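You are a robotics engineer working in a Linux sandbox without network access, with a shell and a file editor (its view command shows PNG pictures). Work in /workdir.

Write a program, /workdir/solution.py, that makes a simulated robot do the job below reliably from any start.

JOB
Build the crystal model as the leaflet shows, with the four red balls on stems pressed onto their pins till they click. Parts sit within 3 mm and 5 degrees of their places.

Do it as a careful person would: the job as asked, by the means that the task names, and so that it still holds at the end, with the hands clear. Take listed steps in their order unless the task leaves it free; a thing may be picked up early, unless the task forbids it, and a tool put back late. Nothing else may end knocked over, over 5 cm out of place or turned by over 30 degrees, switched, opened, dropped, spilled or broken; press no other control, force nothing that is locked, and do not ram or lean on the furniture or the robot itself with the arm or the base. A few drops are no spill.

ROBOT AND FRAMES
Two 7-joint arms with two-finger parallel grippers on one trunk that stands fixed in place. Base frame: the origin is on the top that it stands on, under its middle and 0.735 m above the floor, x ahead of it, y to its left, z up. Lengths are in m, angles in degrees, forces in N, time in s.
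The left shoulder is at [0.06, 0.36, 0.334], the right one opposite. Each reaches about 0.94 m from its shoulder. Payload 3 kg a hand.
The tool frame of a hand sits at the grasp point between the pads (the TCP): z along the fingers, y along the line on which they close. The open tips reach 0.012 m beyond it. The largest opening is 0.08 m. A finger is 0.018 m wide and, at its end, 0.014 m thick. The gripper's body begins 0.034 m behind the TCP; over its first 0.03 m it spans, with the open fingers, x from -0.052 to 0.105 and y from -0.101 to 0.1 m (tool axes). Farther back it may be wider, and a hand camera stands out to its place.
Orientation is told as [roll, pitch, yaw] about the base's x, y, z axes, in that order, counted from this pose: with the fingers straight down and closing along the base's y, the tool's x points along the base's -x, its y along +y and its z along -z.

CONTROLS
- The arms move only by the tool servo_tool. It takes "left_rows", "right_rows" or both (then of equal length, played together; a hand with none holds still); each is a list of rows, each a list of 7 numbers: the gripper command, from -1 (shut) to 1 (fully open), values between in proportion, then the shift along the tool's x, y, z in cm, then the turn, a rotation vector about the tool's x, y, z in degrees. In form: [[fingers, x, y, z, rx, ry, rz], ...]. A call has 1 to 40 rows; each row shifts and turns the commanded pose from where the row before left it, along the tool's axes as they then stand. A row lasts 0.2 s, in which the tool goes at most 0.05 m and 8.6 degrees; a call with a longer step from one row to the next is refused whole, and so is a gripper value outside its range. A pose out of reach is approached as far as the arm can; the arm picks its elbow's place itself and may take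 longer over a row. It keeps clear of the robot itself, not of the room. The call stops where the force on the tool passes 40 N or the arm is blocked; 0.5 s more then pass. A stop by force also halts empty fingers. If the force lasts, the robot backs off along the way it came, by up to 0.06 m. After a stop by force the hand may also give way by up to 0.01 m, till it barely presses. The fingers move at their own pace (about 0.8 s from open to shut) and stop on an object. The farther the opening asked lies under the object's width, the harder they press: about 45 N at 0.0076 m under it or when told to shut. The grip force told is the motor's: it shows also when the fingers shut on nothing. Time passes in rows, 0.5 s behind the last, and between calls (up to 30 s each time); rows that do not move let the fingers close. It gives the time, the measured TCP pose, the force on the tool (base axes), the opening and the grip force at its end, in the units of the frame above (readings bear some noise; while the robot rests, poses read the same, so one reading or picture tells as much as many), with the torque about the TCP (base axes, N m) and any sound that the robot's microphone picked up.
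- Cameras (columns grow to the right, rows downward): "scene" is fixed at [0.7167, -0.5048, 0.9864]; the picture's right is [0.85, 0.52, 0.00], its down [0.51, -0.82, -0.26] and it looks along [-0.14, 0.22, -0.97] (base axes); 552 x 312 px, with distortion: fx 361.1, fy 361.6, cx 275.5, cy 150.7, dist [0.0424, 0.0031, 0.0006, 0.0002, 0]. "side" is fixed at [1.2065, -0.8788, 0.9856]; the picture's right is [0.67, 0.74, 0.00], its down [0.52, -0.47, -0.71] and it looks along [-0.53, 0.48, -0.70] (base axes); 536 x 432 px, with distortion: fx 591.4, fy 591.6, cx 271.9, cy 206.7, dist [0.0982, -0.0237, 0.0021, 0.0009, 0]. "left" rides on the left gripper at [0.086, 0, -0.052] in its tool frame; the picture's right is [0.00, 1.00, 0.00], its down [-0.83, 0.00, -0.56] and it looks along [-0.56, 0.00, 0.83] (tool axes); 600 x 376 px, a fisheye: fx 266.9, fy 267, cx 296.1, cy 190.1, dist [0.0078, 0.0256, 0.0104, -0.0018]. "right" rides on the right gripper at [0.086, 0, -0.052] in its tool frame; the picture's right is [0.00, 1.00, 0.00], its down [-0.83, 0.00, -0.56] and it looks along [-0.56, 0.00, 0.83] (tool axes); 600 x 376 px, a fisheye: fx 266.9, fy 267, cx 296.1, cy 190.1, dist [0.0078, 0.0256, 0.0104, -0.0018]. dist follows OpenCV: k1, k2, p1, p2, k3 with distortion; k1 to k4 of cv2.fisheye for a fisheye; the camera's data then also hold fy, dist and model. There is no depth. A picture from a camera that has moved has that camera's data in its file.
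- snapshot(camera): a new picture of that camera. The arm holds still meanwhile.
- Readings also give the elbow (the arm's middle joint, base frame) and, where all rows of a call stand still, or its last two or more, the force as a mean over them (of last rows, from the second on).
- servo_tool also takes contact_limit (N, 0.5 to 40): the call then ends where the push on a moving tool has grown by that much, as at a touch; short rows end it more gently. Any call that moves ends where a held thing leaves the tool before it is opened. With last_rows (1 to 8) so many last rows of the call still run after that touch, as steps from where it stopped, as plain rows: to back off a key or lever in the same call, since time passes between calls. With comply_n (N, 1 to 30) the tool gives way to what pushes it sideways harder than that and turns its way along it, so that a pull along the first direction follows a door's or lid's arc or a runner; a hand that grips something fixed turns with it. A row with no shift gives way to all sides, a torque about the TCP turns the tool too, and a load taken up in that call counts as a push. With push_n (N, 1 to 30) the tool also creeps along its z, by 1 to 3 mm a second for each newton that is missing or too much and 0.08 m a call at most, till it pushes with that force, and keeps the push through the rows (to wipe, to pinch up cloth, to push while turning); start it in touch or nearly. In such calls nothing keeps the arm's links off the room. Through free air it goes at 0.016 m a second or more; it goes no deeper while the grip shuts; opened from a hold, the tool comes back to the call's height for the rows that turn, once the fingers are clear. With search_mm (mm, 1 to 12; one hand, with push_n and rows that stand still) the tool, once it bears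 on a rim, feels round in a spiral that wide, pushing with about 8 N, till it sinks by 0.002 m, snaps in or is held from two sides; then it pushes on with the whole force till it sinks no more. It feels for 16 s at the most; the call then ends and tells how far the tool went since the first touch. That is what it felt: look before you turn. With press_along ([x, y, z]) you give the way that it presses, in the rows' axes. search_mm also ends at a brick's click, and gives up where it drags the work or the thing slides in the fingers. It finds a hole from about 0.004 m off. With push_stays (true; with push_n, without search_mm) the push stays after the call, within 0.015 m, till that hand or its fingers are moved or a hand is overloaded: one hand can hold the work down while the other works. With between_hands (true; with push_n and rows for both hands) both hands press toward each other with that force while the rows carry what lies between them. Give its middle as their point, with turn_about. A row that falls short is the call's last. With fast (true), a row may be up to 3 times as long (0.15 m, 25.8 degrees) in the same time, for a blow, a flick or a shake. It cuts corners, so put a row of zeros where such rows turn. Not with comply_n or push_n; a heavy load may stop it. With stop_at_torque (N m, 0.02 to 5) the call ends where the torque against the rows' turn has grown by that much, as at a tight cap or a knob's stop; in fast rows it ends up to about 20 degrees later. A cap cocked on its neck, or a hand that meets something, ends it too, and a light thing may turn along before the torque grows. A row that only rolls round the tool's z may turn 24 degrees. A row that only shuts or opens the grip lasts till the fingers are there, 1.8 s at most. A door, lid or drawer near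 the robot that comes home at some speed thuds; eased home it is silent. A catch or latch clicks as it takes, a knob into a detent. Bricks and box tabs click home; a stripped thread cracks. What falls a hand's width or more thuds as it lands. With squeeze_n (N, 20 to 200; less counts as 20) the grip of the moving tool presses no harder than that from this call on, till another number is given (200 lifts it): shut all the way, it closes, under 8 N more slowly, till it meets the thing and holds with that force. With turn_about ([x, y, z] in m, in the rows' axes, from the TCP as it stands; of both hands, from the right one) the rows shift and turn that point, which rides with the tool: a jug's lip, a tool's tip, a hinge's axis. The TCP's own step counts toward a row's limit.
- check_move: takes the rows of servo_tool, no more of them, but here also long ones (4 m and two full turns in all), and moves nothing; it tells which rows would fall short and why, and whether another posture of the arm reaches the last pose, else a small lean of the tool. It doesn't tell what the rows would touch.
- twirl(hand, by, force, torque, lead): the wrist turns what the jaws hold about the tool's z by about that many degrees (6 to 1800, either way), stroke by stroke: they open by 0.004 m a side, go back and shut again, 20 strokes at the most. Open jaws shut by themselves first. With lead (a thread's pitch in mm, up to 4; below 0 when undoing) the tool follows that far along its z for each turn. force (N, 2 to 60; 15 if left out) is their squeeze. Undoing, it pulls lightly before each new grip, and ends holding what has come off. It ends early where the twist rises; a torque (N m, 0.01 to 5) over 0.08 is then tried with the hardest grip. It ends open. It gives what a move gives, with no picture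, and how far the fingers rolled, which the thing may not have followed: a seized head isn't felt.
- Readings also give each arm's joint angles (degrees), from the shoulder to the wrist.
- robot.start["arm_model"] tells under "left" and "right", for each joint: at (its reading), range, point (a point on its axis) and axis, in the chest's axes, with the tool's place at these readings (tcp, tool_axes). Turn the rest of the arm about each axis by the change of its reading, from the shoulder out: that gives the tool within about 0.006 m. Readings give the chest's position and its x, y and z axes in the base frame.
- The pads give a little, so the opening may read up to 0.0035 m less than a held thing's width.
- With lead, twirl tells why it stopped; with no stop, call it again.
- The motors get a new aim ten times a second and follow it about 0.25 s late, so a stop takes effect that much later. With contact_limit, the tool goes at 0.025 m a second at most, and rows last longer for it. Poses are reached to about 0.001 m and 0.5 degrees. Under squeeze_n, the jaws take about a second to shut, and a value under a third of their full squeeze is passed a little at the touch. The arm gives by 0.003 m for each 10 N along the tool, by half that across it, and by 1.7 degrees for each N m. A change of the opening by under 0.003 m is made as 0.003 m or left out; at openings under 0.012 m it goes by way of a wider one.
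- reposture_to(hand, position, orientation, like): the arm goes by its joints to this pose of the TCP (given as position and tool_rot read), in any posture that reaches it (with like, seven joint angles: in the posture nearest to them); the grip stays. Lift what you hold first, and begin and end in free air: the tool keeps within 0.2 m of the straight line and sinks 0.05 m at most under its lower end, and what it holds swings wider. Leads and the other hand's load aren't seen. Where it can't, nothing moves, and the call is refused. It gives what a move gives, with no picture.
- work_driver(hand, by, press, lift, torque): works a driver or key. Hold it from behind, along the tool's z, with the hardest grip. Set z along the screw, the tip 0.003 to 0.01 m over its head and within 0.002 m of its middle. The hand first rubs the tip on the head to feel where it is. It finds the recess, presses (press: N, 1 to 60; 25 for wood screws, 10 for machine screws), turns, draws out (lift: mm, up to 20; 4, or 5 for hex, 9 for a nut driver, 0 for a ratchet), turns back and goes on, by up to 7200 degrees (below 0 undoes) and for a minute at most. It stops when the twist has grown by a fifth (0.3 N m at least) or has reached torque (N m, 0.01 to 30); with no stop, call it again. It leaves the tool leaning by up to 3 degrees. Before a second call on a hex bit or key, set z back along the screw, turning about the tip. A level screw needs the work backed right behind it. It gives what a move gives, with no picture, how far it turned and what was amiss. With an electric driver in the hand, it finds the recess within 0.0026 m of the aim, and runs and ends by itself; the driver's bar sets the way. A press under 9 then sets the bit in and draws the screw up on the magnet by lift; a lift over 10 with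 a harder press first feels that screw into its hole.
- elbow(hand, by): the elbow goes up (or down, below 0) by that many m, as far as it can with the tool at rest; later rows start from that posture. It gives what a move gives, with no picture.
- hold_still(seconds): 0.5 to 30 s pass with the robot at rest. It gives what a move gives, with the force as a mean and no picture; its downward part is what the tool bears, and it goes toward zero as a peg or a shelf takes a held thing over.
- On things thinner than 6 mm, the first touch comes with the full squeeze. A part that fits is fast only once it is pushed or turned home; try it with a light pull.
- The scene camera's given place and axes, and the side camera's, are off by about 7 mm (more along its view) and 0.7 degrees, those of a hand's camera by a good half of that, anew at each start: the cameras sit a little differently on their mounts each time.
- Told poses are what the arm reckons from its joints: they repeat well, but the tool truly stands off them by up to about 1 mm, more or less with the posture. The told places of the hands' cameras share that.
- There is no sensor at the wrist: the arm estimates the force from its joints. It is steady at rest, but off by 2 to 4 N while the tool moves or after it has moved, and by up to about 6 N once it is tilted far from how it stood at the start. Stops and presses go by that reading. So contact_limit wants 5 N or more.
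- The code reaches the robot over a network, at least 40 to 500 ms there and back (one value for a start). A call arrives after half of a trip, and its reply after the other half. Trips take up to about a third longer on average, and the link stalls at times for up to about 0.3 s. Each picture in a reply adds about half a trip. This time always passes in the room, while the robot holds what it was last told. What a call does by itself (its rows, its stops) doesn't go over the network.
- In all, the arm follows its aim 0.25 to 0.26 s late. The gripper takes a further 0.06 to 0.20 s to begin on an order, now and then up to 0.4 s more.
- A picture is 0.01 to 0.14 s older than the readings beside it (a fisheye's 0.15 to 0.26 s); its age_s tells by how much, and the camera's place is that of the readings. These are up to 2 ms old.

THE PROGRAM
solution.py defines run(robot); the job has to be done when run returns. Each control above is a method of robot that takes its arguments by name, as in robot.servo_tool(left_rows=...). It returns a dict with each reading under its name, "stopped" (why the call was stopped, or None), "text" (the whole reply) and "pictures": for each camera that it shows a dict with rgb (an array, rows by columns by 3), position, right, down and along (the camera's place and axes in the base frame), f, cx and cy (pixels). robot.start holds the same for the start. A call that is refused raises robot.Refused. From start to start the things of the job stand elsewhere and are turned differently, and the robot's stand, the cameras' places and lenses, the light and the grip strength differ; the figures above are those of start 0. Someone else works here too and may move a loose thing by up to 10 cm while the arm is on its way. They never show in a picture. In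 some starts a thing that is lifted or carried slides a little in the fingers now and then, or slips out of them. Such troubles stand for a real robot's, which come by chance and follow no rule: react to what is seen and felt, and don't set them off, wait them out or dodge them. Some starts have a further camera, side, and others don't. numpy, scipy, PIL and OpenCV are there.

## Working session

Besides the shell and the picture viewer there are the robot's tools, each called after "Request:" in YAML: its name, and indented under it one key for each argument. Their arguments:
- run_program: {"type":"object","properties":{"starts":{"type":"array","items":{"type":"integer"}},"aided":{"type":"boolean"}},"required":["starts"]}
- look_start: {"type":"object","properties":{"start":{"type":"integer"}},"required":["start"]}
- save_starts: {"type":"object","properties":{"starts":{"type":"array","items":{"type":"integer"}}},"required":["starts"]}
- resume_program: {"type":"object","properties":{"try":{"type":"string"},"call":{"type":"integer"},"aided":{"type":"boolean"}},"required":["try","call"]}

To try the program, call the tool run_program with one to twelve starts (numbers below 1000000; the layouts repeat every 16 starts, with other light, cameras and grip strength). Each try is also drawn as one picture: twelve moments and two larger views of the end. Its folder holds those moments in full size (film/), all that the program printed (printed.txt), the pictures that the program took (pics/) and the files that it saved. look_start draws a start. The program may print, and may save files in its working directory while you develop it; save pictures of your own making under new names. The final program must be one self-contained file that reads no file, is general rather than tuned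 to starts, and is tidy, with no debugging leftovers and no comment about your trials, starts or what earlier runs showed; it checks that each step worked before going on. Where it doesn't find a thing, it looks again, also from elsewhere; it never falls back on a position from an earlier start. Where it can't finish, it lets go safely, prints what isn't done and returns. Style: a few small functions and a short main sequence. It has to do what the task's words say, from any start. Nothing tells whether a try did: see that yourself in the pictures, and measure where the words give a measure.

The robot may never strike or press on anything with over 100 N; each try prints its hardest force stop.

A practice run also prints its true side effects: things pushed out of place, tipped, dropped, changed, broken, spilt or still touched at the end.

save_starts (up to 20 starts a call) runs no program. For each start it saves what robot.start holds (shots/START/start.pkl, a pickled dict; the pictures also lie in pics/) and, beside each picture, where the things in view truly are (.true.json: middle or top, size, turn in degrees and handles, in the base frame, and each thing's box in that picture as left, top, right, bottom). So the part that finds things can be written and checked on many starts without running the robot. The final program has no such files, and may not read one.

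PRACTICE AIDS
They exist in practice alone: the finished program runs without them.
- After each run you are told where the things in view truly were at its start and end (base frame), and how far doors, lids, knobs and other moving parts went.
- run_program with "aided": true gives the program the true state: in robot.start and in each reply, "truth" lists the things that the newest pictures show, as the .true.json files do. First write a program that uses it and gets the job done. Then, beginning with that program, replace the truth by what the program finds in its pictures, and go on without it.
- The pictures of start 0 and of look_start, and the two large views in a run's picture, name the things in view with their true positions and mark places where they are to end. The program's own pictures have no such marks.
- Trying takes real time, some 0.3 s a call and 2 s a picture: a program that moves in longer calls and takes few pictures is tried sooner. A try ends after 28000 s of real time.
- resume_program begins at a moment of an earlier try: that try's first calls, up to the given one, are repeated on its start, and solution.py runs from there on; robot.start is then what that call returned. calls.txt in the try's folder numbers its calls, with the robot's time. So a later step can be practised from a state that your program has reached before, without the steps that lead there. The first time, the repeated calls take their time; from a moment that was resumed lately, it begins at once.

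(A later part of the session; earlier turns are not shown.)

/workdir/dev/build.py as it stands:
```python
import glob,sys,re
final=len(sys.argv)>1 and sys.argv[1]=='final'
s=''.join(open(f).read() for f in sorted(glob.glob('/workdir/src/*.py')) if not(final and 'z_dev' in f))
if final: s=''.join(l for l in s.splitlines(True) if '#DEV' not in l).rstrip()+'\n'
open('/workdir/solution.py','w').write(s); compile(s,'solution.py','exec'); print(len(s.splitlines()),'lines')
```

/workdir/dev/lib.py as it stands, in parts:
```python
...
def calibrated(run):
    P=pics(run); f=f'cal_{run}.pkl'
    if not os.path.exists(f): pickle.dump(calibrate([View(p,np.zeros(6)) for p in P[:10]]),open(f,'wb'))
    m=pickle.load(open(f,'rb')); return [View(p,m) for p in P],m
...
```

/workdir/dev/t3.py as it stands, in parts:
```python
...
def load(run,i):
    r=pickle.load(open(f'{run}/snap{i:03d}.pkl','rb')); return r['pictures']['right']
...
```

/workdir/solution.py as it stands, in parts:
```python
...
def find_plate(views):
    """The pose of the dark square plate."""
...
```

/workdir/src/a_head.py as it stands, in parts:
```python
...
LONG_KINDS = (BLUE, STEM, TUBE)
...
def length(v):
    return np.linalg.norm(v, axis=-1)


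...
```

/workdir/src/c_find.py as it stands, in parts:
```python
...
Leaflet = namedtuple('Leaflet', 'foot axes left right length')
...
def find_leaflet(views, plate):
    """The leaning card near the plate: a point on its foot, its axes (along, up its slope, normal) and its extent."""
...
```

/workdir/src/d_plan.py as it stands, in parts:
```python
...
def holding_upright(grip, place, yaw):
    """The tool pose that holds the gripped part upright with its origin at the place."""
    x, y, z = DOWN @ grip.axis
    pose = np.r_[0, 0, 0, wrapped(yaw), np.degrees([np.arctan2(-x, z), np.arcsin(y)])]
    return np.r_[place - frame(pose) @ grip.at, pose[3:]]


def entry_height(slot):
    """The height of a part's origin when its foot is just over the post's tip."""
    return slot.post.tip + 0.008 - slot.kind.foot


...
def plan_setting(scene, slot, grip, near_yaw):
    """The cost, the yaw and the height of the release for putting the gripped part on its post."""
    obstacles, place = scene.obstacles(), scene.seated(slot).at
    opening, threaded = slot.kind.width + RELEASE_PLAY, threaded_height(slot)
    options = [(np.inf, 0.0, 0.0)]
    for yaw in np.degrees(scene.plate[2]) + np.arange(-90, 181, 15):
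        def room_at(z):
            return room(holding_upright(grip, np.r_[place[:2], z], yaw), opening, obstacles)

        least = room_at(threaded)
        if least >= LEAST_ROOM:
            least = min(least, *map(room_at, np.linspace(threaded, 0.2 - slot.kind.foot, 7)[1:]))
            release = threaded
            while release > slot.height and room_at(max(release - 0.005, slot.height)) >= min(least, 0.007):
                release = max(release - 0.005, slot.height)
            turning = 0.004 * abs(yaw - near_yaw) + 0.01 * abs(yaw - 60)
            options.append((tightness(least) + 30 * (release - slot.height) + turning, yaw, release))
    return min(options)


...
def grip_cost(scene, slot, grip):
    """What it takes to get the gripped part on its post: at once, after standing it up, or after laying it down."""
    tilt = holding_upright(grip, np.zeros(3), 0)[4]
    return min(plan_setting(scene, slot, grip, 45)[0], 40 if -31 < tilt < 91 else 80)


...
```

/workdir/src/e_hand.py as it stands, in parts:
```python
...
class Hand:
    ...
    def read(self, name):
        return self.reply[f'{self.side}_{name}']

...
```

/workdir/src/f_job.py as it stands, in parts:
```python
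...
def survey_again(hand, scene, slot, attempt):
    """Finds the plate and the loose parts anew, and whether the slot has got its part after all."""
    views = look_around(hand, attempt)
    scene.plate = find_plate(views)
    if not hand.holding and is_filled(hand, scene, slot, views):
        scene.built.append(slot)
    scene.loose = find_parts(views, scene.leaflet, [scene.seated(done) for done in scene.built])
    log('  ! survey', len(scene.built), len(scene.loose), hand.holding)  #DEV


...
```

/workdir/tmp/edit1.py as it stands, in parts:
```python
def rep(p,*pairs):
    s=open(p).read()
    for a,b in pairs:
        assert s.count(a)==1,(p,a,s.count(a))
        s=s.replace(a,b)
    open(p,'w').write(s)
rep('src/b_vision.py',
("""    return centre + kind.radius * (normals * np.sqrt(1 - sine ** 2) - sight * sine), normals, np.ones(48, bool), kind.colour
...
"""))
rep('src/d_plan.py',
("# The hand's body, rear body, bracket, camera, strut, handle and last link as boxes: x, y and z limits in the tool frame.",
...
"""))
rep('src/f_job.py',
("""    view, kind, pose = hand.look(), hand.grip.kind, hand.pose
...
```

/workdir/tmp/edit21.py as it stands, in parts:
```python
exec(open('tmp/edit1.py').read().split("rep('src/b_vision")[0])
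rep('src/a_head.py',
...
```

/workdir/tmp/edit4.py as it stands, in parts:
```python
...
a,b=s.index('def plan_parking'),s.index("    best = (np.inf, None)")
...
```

View /workdir/tmp/m.png

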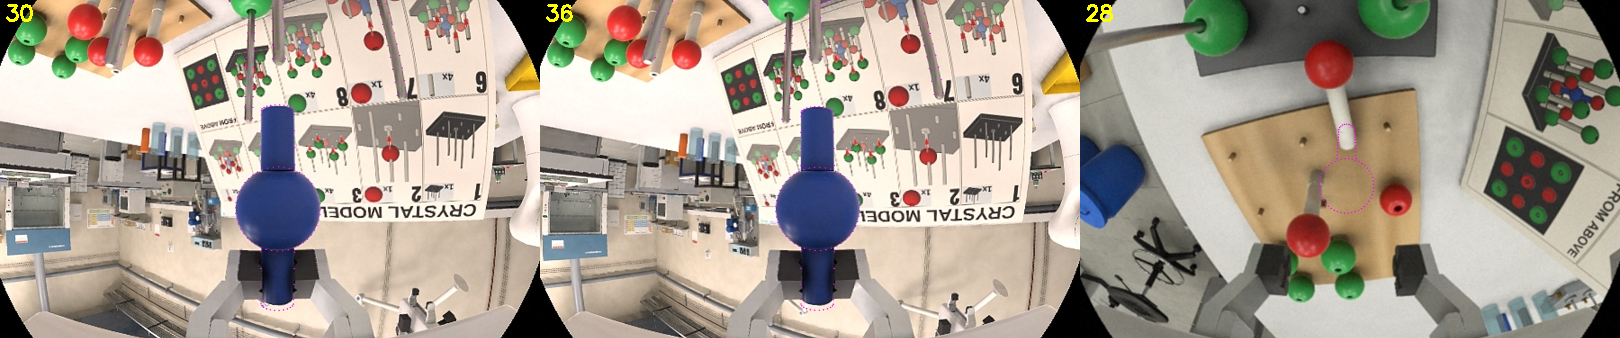

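```bash
cd /workdir && cat > tmp/edit22.py <<'E'
exec(open('tmp/edit1.py').read().split("rep('src/b_vision")[0])
rep('src/d_plan.py',
("""    options = [(np.inf, 0.0, 0.0)]
    for yaw""","""    options = [(np.inf, 0.0, 0.0)]
    if slot.kind in LONG_KINDS and not -31 < upright_tilt(grip) < 80:
        return options[0]
    for yaw"""),
("""def entry_height(slot):""",'''def upright_tilt(grip):
    """The hand's tilt when the gripped part is upright. Outside a middle range the camera can't judge its lean."""
    return holding_upright(grip, np.zeros(3), 0)[4]


def entry_height(slot):'''),
("""    tilt = holding_upright(grip, np.zeros(3), 0)[4]
    return min(plan_setting(scene, slot, grip, 45)[0], 40 if -31 < tilt < 91 else 80)""",
"""    return min(plan_setting(scene, slot, grip, 45)[0], 40 if -51 < upright_tilt(grip) < 91 else 80)"""))
E
python3 tmp/edit22.py && python3 dev/build.py; grep -c 'no longer where' runs/0*/printed.txt | grep -v ':0'; grep -h 'no longer where' runs/0*/printed.txt | sort | uniq -c; ls runs | cut -c1-3 | uniq -c | tr '\n' ' '
```

```text
1430 lines
runs/011_start18/printed.txt:1
runs/011_start20/printed.txt:1
runs/022_start105/printed.txt:2
runs/022_start114/printed.txt:1
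runs/023_start107/printed.txt:1
      2 Setback: the base plate is no longer where it was.
      1 Setback: the blue ball is no longer where it was.
      1 Setback: the red ball on a stem is no longer where it was.
      2 the spacer tube is no longer where it was
      1 002       1 003       1 004       6 005       1 006       1 007       2 008       3 009       4 010      10 011       4 012       2 013      12 014      12 015      10 016       4 017       4 018       3 019      12 020       2 021       6 022       6 023 
```

```bash
cd /workdir && cat > dev/t30.py <<'E'
exec(open('/workdir/dev/lib.py').read())
_LOG=open('/dev/null','w')
import multiprocessing as mp
def one(run):
    V,m=calibrated(run); plate,L,_=pickle.load(open(f'/workdir/runs/{run}/scene.pkl','rb')); L=Leaflet(*L); out=[]
    firsts=[i for i,v in enumerate(V[:-9]) if length(v.eye-V[0].eye)<0.04 and length(V[i+9].eye-V[9].eye)<0.04][1:7]
    for i in firsts:
        try: K=find_leaflet(V[i:i+10],plate)
        except Setback: out.append('NONE'); continue
        s=L.axes@(K.foot-L.foot)
        out.append('%.0f/%.1f/%.0f/%.0f/%.0f'%(s[2]*1000,np.degrees(np.arccos(min(1,K.axes[2]@L.axes[2]))),(s[0]+K.left-L.left)*1000,(s[0]+K.right-L.right)*1000,(K.length-L.length)*1000))
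    return run+' '+' '.join(out)
if __name__=='__main__':
    with mp.Pool() as p:
        for r in p.imap(one,[d.split('/')[-1] for d in sorted(glob.glob('/workdir/runs/02[23]_*'))]): print(r,flush=True)
E
time python3 dev/t30.py
```

```text
022_start100 0/0.2/16/1/23 -0/0.2/18/-0/12 -0/0.1/14/-0/15 0/0.2/14/-1/16 -0/0.2/14/-1/15 0/0.1/15/-0/16
022_start101 0/0.2/-1/0/13 -0/0.2/2/-5/18 0/0.1/-1/-0/18
022_start103 -0/0.0/-8/6/25 -0/0.1/-0/6/26 0/0.3/1/-1/26 0/0.2/2/1/26 -0/0.1/-1/1/26 1/0.7/2/-1/22
022_start104 -1/0.2/-1/9/31 -0/0.1/0/9/25 -0/0.2/-1/1/32 -0/0.2/-11/1/33 -0/0.3/-4/6/25 -0/0.1/-1/6/29
022_start105 0/0.2/0/7/25 0/0.1/2/0/21 0/0.1/-0/0/22 -0/0.1/-0/7/25 -0/0.2/1/0/21 0/0.2/2/0/21
022_start114 0/0.0/-1/-5/24 0/0.1/2/35/24 -0/0.1/2/2/24 0/0.2/0/-5/22 0/0.2/2/-4/22 0/0.1/2/-5/25
023_start100 -1/0.2/-1/1/17 -0/0.1/1/3/14 -0/0.4/-2/2/13 -0/0.2/-3/-0/18 -1/0.2/-2/0/19 -1/0.2/-2/3/18
023_start103 0/0.1/0/-0/28 0/0.2/-2/1/28 -0/0.1/-2/1/27 -0/0.2/-2/0/27 0/0.2/-10/-0/22 1/0.5/-1/1/28
023_start106 -0/0.0/-2/-0/31 0/0.6/-3/-2/30 -0/0.1/-12/0/21 0/0.2/-0/1/29 -0/0.1/-2/-2/29 -0/0.2/-0/-1/24
023_start107 -0/0.0/0/4/29 -0/0.2/0/7/29 0/0.2/-2/-0/26 -0/0.1/0/5/23 0/0.1/1/-0/29
023_start108 -0/0.2/1/-6/28 -0/0.1/0/-5/26 -0/0.1/1/-6/30 -0/0.3/0/-6/27 -0/0.2/3/-5/30 -0/0.1/2/-5/25
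023_start109 0/0.3/12/-0/27 -0/0.2/3/-1/26 0/0.3/12/-0/19 -0/0.3/11/0/26 -0/0.3/8/0/27 0/0.2/11/-1/25
real	1m16.300s
user	2m19.047s
sys	0m9.209s
```

```bash
cd /workdir && cat > tmp/edit23.py <<'E'
exec(open('tmp/edit1.py').read().split("rep('src/b_vision")[0])
rep('src/f_job.py',
("""    scene.plate = find_plate(views)
    if not hand.holding and is_filled""","""    scene.plate = find_plate(views)
    scene.leaflet = find_leaflet(views, scene.plate)
    if not hand.holding and is_filled"""),
("Finds the plate and the loose parts anew,","Finds the plate, the leaflet and the loose parts anew,"))
E
python3 tmp/edit23.py && python3 dev/build.py final && awk 'length>120' solution.py | wc -l; grep -n -i -E 'log\(|draw\(|pickle|DEV|open\(|SHARE\b|finish\(' solution.py | grep -v 'share' | head; python3 -m pyflakes solution.py 2>&1 | head; python3 - <<'E'
import ast,re
s=open('/workdir/solution.py').read(); t=ast.parse(s)
names=[n.name for n in ast.walk(t) if isinstance(n,(ast.FunctionDef,ast.ClassDef))]+[x.id for n in t.body if isinstance(n,ast.Assign) for tg in n.targets for x in ast.walk(tg) if isinstance(x,ast.Name)]
print('unused',[n for n in names if len(re.findall(r'\b'+n+r'\b',s))<2])
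F=sorted(((n.end_lineno-n.lineno+1,n.name) for n in ast.walk(t) if isinstance(n,ast.FunctionDef)),reverse=True); print(len(F),F[:12])
for f in ast.walk(t):
    if isinstance(f,ast.FunctionDef):
        st={x.id for x in ast.walk(f) if isinstance(x,ast.Name) and isinstance(x.ctx,ast.Store)}|{a.arg for a in f.args.args}; ld={x.id for x in ast.walk(f) if isinstance(x,ast.Name) and isinstance(x.ctx,ast.Load)}
        if st-ld-{'_','self'}: print(f.name,st-ld-{'_','self'})
E
sed -n '/^# -* surveying/,$p' solution.py
```

```text
1372 lines
0
508:    white = np.log((lights * seen).sum(0) / (seen.sum(0) + 1e-6) + 40)
1106:def withdraw(hand):
1122:    withdraw(hand)
1128:    withdraw(hand)
1202:    withdraw(hand)
1357:    withdraw(hand)
python3.13: No module named pyflakes
unused []
140 [(25, 'plan_grasps'), (25, 'calibrate'), (24, 'pick'), (22, 'find_leaflet'), (20, 'plan_setting'), (20, 'find_plate'), (19, 'find_parts'), (18, 'part_outline'), (18, 'arm_shape'), (17, 'plan_parking'), (17, 'parking_options'), (17, 'find_standing_tubes')]
part_outline {'seen'}
unhidden {'seen'}
# ---------------------------------------------------------------- surveying

REST = np.array([0.52, -0.30, 0.33, 30, 0, 0])
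LOOKOUTS = np.array([(0.34, -0.27, 0.27, 0, 34, 0), (0.60, -0.27, 0.25, 0, 0, 0), (0.62, -0.25, 0.30, 90, 0, 0),
                     (0.47, -0.25, 0.30, 90, 0, 0), (0.34, -0.25, 0.28, 90, 34, 0), (0.55, -0.23, 0.30, 90, 34, 0),
                     (0.72, -0.23, 0.28, 90, 34, 0), (0.76, -0.27, 0.26, 180, 30, 0), (0.55, -0.27, 0.26, 180, 0, 0),
                     (0.38, -0.27, 0.25, 180, 0, 0)])
SHOWING = np.array([0.50, -0.15, 0.42, -65, 50, 0])
HELPER_LOOKOUTS = np.array([(0.52, -0.025, 0.50, -100, -45, 0), (0.46, -0.03, 0.50, -70, -45, 0),
                            (0.40, -0.07, 0.50, -40, -45, 0)])
HELPER_REST = np.array([0.42, 0.30, 0.50, -20, 0, 0])


def persist(step, attempts):
    """Calls the step with the number of the attempt until it meets no setback and no fit that breaks down."""
    for attempt in range(attempts):
        try:
            return step(attempt)
        except (Setback, ValueError) as setback:
            reason = str(setback)
            print(f'Setback: {reason}.')
    raise Setback(reason)


def withdraw(hand):
    """Straight up, and over to where the hand is clear of everything."""
    above = at_height(hand.aim, max(hand.aim[2], CLEAR_HEIGHT))
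    higher = at_height(turning_place(above), max(above[2], REST[2]))
    if not hand.play(waypoints([hand.aim, above, higher, REST], 0.04, 8)):
        if hand.aim[2] < REST[2] - 0.02:
            raise Setback('the hand could not be lifted clear')
        hand.reposture(REST)
    if not hand.holding:
        hand.opening = 0.08
    hand.raise_elbow()


def look_around(hand, attempt):
    """Pictures of the whole work area. Each further attempt takes them from slightly different places."""
    hand.helper.move(at_height(hand.helper.aim, HELPER_REST[2]), HELPER_REST)
    withdraw(hand)
    shift = np.r_[0.015 * np.cos(2.4 * attempt), 0.015 * np.sin(2.4 * attempt), 0.025, 0, 0, 0] * (attempt > 0)
    views = []
    for pose in LOOKOUTS:
        hand.move(pose + shift)
        views.append(hand.look())
    withdraw(hand)
    return views


def first_survey(hand, attempt):
    views = look_around(hand, attempt)
    hand.mount = calibrate(views)
    for view in views:
        view.seat(hand.mount)
    plate = find_plate(views)
    leaflet = find_leaflet(views, plate)
    parts = find_parts(views, leaflet, [])
    if len(parts) < len(SLOTS) and attempt < 2:
        raise Setback('some parts are not in sight')
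    pegs = [(*part.at[:2], LONG_PEG_TOP if part.kind in LONG_KINDS else SHORT_PEG_TOP) for part in parts]
    return Scene(plate, leaflet, parts, np.array(pegs))


def is_filled(hand, scene, slot, views):
    """Whether the clearest pictures show a part in the slot. A stem must have clicked, too."""
    part = scene.seated(slot)
    shares = sorted(fit_part(part, [view], 0.001, 1e-4, (4, 2), cover=scene.part_spheres(part))[1] for view in views)
    return np.mean(shares[-3:]) > 0.5 and (slot.kind is not STEM or hand.clicked)


def survey_again(hand, scene, slot, attempt):
    """Finds the plate, the leaflet and the loose parts anew, and whether the slot has got its part after all."""
    views = look_around(hand, attempt)
    scene.plate = find_plate(views)
    scene.leaflet = find_leaflet(views, scene.plate)
    if not hand.holding and is_filled(hand, scene, slot, views):
        scene.built.append(slot)
    scene.loose = find_parts(views, scene.leaflet, [scene.seated(done) for done in scene.built])


# ---------------------------------------------------------------- taking a part

def approach(hand, scene, slot, parts):
    """Brings the open hand over one of the parts that it can take. Gives that part and the pose to take it in."""
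    for part, pose in itertools.islice(plan_grasps(scene, slot, parts), 12):
        hand.opening = slot.kind.width + GRASP_PLAY
        *across, above, _ = route(scene, hand.aim, pose, hand.opening)
        hand.move(*across)
        hand.raise_elbow()
        way = [above, at_height(pose, pose[2] + HOVER)]
        if hand.reaches(*way, pose) and hand.play(waypoints([hand.aim, *way], 0.04, 8)):
            if hand.elbow_drift()[1] < 10:
                if 4 < hand.elbow_drift().max() < 12:
                    hand.reposture(hand.aim)
                return part, pose
    raise Setback(f'no {slot.kind.name} is where the hand can take it')


def measure_grip(hand):
    """Finds how the part sits between the fingers. Gives the picture that shows it."""
    view, pose = hand.look(), hand.pose
    part = find_held(view, hand.grip.in_room(pose), frame(pose))
    hand.grip = part.in_tool(pose)
    return view


def measure_lean(hand, scene):
    """Shows a long part to the other hand's camera if the own one sees it only end on."""
    if hand.grip.kind not in LONG_KINDS or unit(CAMERA_SEAT - hand.grip.at) @ hand.grip.axis < 0.93:
        return
    hand.move(*route(scene, hand.aim, SHOWING, hand.grip.kind.width, hand.grip, lowest=0.3))
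    views = []
    for pose in HELPER_LOOKOUTS:
        hand.helper.move(pose)
        views.append(hand.helper.look())
    hand.helper.move(HELPER_REST)
    part, share = find_lean(views, hand.grip.in_room(hand.pose), hand.finger_spheres())
    if share > 0.5:
        hand.grip.axis = part.in_tool(hand.pose).axis
    withdraw(hand)


def pick(hand, scene, slot, parts):
    """Takes one of the parts, which are of the slot's kind, and lifts it."""
    planned, pose = approach(hand, scene, slot, parts)
    scene.tried_grasps.append(pose)
    view = hand.look()
    part, share = fit_nearby(lambda shift: fit_part(planned.displaced(shift, 0), [view], LEVEL_SHIFT, 1e-4, (8, 4, 2)))
    if share < 0.35 or length(part.at - planned.at) > 0.008:
        raise Setback(f'the {slot.kind.name} is no longer where it was')
    pose = pose + np.r_[part.at - planned.at, 0, 0, 0]
    hand.move(at_height(pose, pose[2] + 0.035))
    hand.feel(pose)
    if hand.pose[2] > pose[2] + 0.003:
        raise Setback(f'the hand touched something on its way to the {slot.kind.name}')
    hand.grip, hand.heard = part.in_tool(hand.pose), ''
    hand.set_fingers(0)
    if abs(hand.read('finger_gap') + 0.001 - slot.kind.width) > 0.003:
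        hand.set_fingers(slot.kind.width + GRASP_PLAY)
        raise Setback(f'the fingers did not close on the {slot.kind.name}')
    hand.grip.at[1], scene.loose = 0, scene.loose_but(planned)
    hand.move(at_height(hand.aim, hand.aim[2] + 0.025), step=0.005)
    hand.move(at_height(hand.aim, hand.aim[2] + 0.035))
    measure_grip(hand)
    if part.axis[2] < 0.99:
        measure_lean(hand, scene)


def let_go(hand):
    hand.set_fingers(hand.grip.kind.width + RELEASE_PLAY)
    hand.move(at_height(hand.aim, CLEAR_HEIGHT))


def put_down(hand, scene):
    """Sets the held part down on a free spot of a tray."""
    pose = plan_parking(scene, hand.grip)
    hand.move(*route(scene, hand.aim, at_height(pose, pose[2] + 0.025), hand.grip.kind.width, hand.grip))
    hand.feel(at_height(pose, pose[2] - 0.001))
    if hand.pose[2] > pose[2] + 0.004:
        raise Setback(f'something is in the way of putting the {hand.grip.kind.name} down')
    let_go(hand)
    part = hand.grip.in_room(pose)
    scene.loose.append(replace(part, axis=UP) if part.axis[2] > 0.999 else part)


def fetch(hand, scene, slot):
    """Takes a part for the slot, after setting aside what keeps the hand from it."""
    for other in in_the_way(scene, slot):
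        pick(hand, scene, next(its for its in SLOTS if its.kind is other.kind), [other])
        put_down(hand, scene)
    pick(hand, scene, slot, scene.loose_for(slot))


# ---------------------------------------------------------------- putting a part on

# Where to aim beside the post, along and across the hand, in each round of tries.
ROUNDS = 0.0015 * np.array([[(0, 0), (-1, 0)], [(0, 0), (1, 0)], [(0, 1), (0, -1)], [(-2, 0), (2, 0)]])


def over_post(hand, scene, slot, yaw, height, nudge=(0, 0)):
    """The pose that holds the part upright over its post, its origin at the height."""
    return holding_upright(hand.grip, on_plate((*scene.seated(slot).at[:2], np.radians(yaw)), *nudge, height), yaw)


def line_up(hand, scene, slot, yaw, height, nudge=(0, 0)):
    """Moves the part over its post until a picture of both part and plate shows it there."""
    for _ in range(4):
        view = measure_grip(hand)
        cover = np.vstack([scene.part_spheres(), hand.finger_spheres(), hand.grip.in_room(hand.pose).spheres()])
        plate, share = fit_nearby(lambda shift: fit_plate(scene.plate + shift, [view], (5, 3, 2), cover=cover))
        if share < 0.3:
            raise Setback('the base plate is no longer where it was')
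        scene.plate = plate
        goal = over_post(hand, scene, slot, yaw, height, nudge)
        miss = goal - hand.pose
        if room(goal, slot.kind.width, scene.obstacles()) < 0:
            raise Setback(f'the {slot.kind.name} has turned too far in the fingers')
        hand.move(goal, step=0.01)
        if length(miss[:2]) < 0.004 and length(miss[3:]) < 2:
            return


def carry(hand, scene, slot):
    """Brings the part to just over its post. Gives the hand's yaw there and the height for letting go."""
    cost, yaw, release = plan_setting(scene, slot, hand.grip, hand.aim[3])
    if not np.isfinite(cost):
        put_down(hand, scene)
        raise Setback(f'the {slot.kind.name} has to be gripped another way')
    above = 0.19 - slot.kind.foot
    hand.move(*route(scene, hand.aim, over_post(hand, scene, slot, yaw, above), slot.kind.width, hand.grip))
    if slot.kind is STEM:
        line_up(hand, scene, slot, yaw, above)
        hand.feel(over_post(hand, scene, slot, yaw, entry_height(slot)))
    return yaw, release


def press_home(hand):
    """Presses the stem down in small steps until it clicks, and eases off again."""
    start, rest = hand.aim, hand.read('ft_force')[2]
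    for _ in range(8):
        if hand.clicked or hand.read('ft_force')[2] - rest > 25:
            break
        hand.push_down(0.002)
    hand.push_down(hand.aim[2] - start[2] + 0.001)
    return hand.clicked


def lower_on(hand, scene, slot, yaw, release, nudge):
    """One try at getting the part onto its post. Tells whether it went on; if not, the hand comes back up."""
    line_up(hand, scene, slot, yaw, entry_height(slot), nudge)
    start, goal = hand.aim, over_post(hand, scene, slot, yaw, release + 0.001, nudge)
    if room(goal, slot.kind.width, scene.obstacles()) < 0:
        return False
    hand.feel(goal)
    threaded = hand.pose[2] - goal[2] < threaded_height(slot) - release + 0.0035
    if threaded and (slot.kind is not STEM or press_home(hand)):
        return True
    hand.move(at_height(hand.aim, start[2]), step=0.01)
    return False


def place(hand, scene, slot):
    """Puts the held part on its post, lets go and checks that it has come to rest in its slot."""
    for count, nudges in enumerate(ROUNDS):
        if count % 2:
            measure_lean(hand, scene)
        yaw, release = carry(hand, scene, slot)
        if any(lower_on(hand, scene, slot, yaw, release, nudge) for nudge in nudges):
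            break
    else:
        raise Setback(f'the {slot.kind.name} did not go on its post')
    let_go(hand)
    if not is_filled(hand, scene, slot, [hand.look()]):
        raise Setback(f'the {slot.kind.name} is not seen in its place')
    scene.built.append(slot)


# ---------------------------------------------------------------- the job

def fill(hand, scene, slot, attempt):
    """Gets a part into the slot. After a setback it looks at everything again, and every other time grips anew."""
    if attempt:
        if hand.holding and (attempt % 2 == 0 or hand.grip.kind is not slot.kind):
            put_down(hand, scene)
        survey_again(hand, scene, slot, attempt)
    if slot not in scene.built:
        if not hand.holding:
            fetch(hand, scene, slot)
        place(hand, scene, slot)


def clear_away(hand, scene):
    if hand.holding:
        put_down(hand, scene)
    withdraw(hand)


def run(robot):
    hand, scene = Hand(robot, 'right', helper=Hand(robot, 'left')), None
    try:
        scene = persist(partial(first_survey, hand), 4)
        for slot in SLOTS:
            persist(partial(fill, hand, scene, slot), 10)
    except Setback as setback:
        missing = SLOTS[len(scene.built):] if scene else SLOTS
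        print(f'Not done, since {setback}. Still to go on:', ', '.join(slot.kind.name for slot in missing))
    try:
        persist(lambda attempt: clear_away(hand, scene), 3)
    except Setback as setback:
        print(f'The hand is not clear, since {setback}.')
```

```bash
cd /workdir && cp solution.py old/final_candidate1.py && python3 dev/build.py && ls runs/020_start112 | grep -v '^o[0-9]' ; ls runs/020_start112/film | tr '\n' ' '; ls runs/020_start112/pics | tail -4
```

```text
1431 lines
calls.txt
film
film.png
log.txt
pics
printed.txt
scene.pkl
solution.py
00_0s.png 01_25s.png 02_84s.png 03_116s.png 04_153s.png 05_210s.png 06_263s.png 07_368s.png 08_458s.png 09_571s.png 10_794s.png 11_809s.png 442_right.json
442_right.png
445_scene.json
445_scene.png
```

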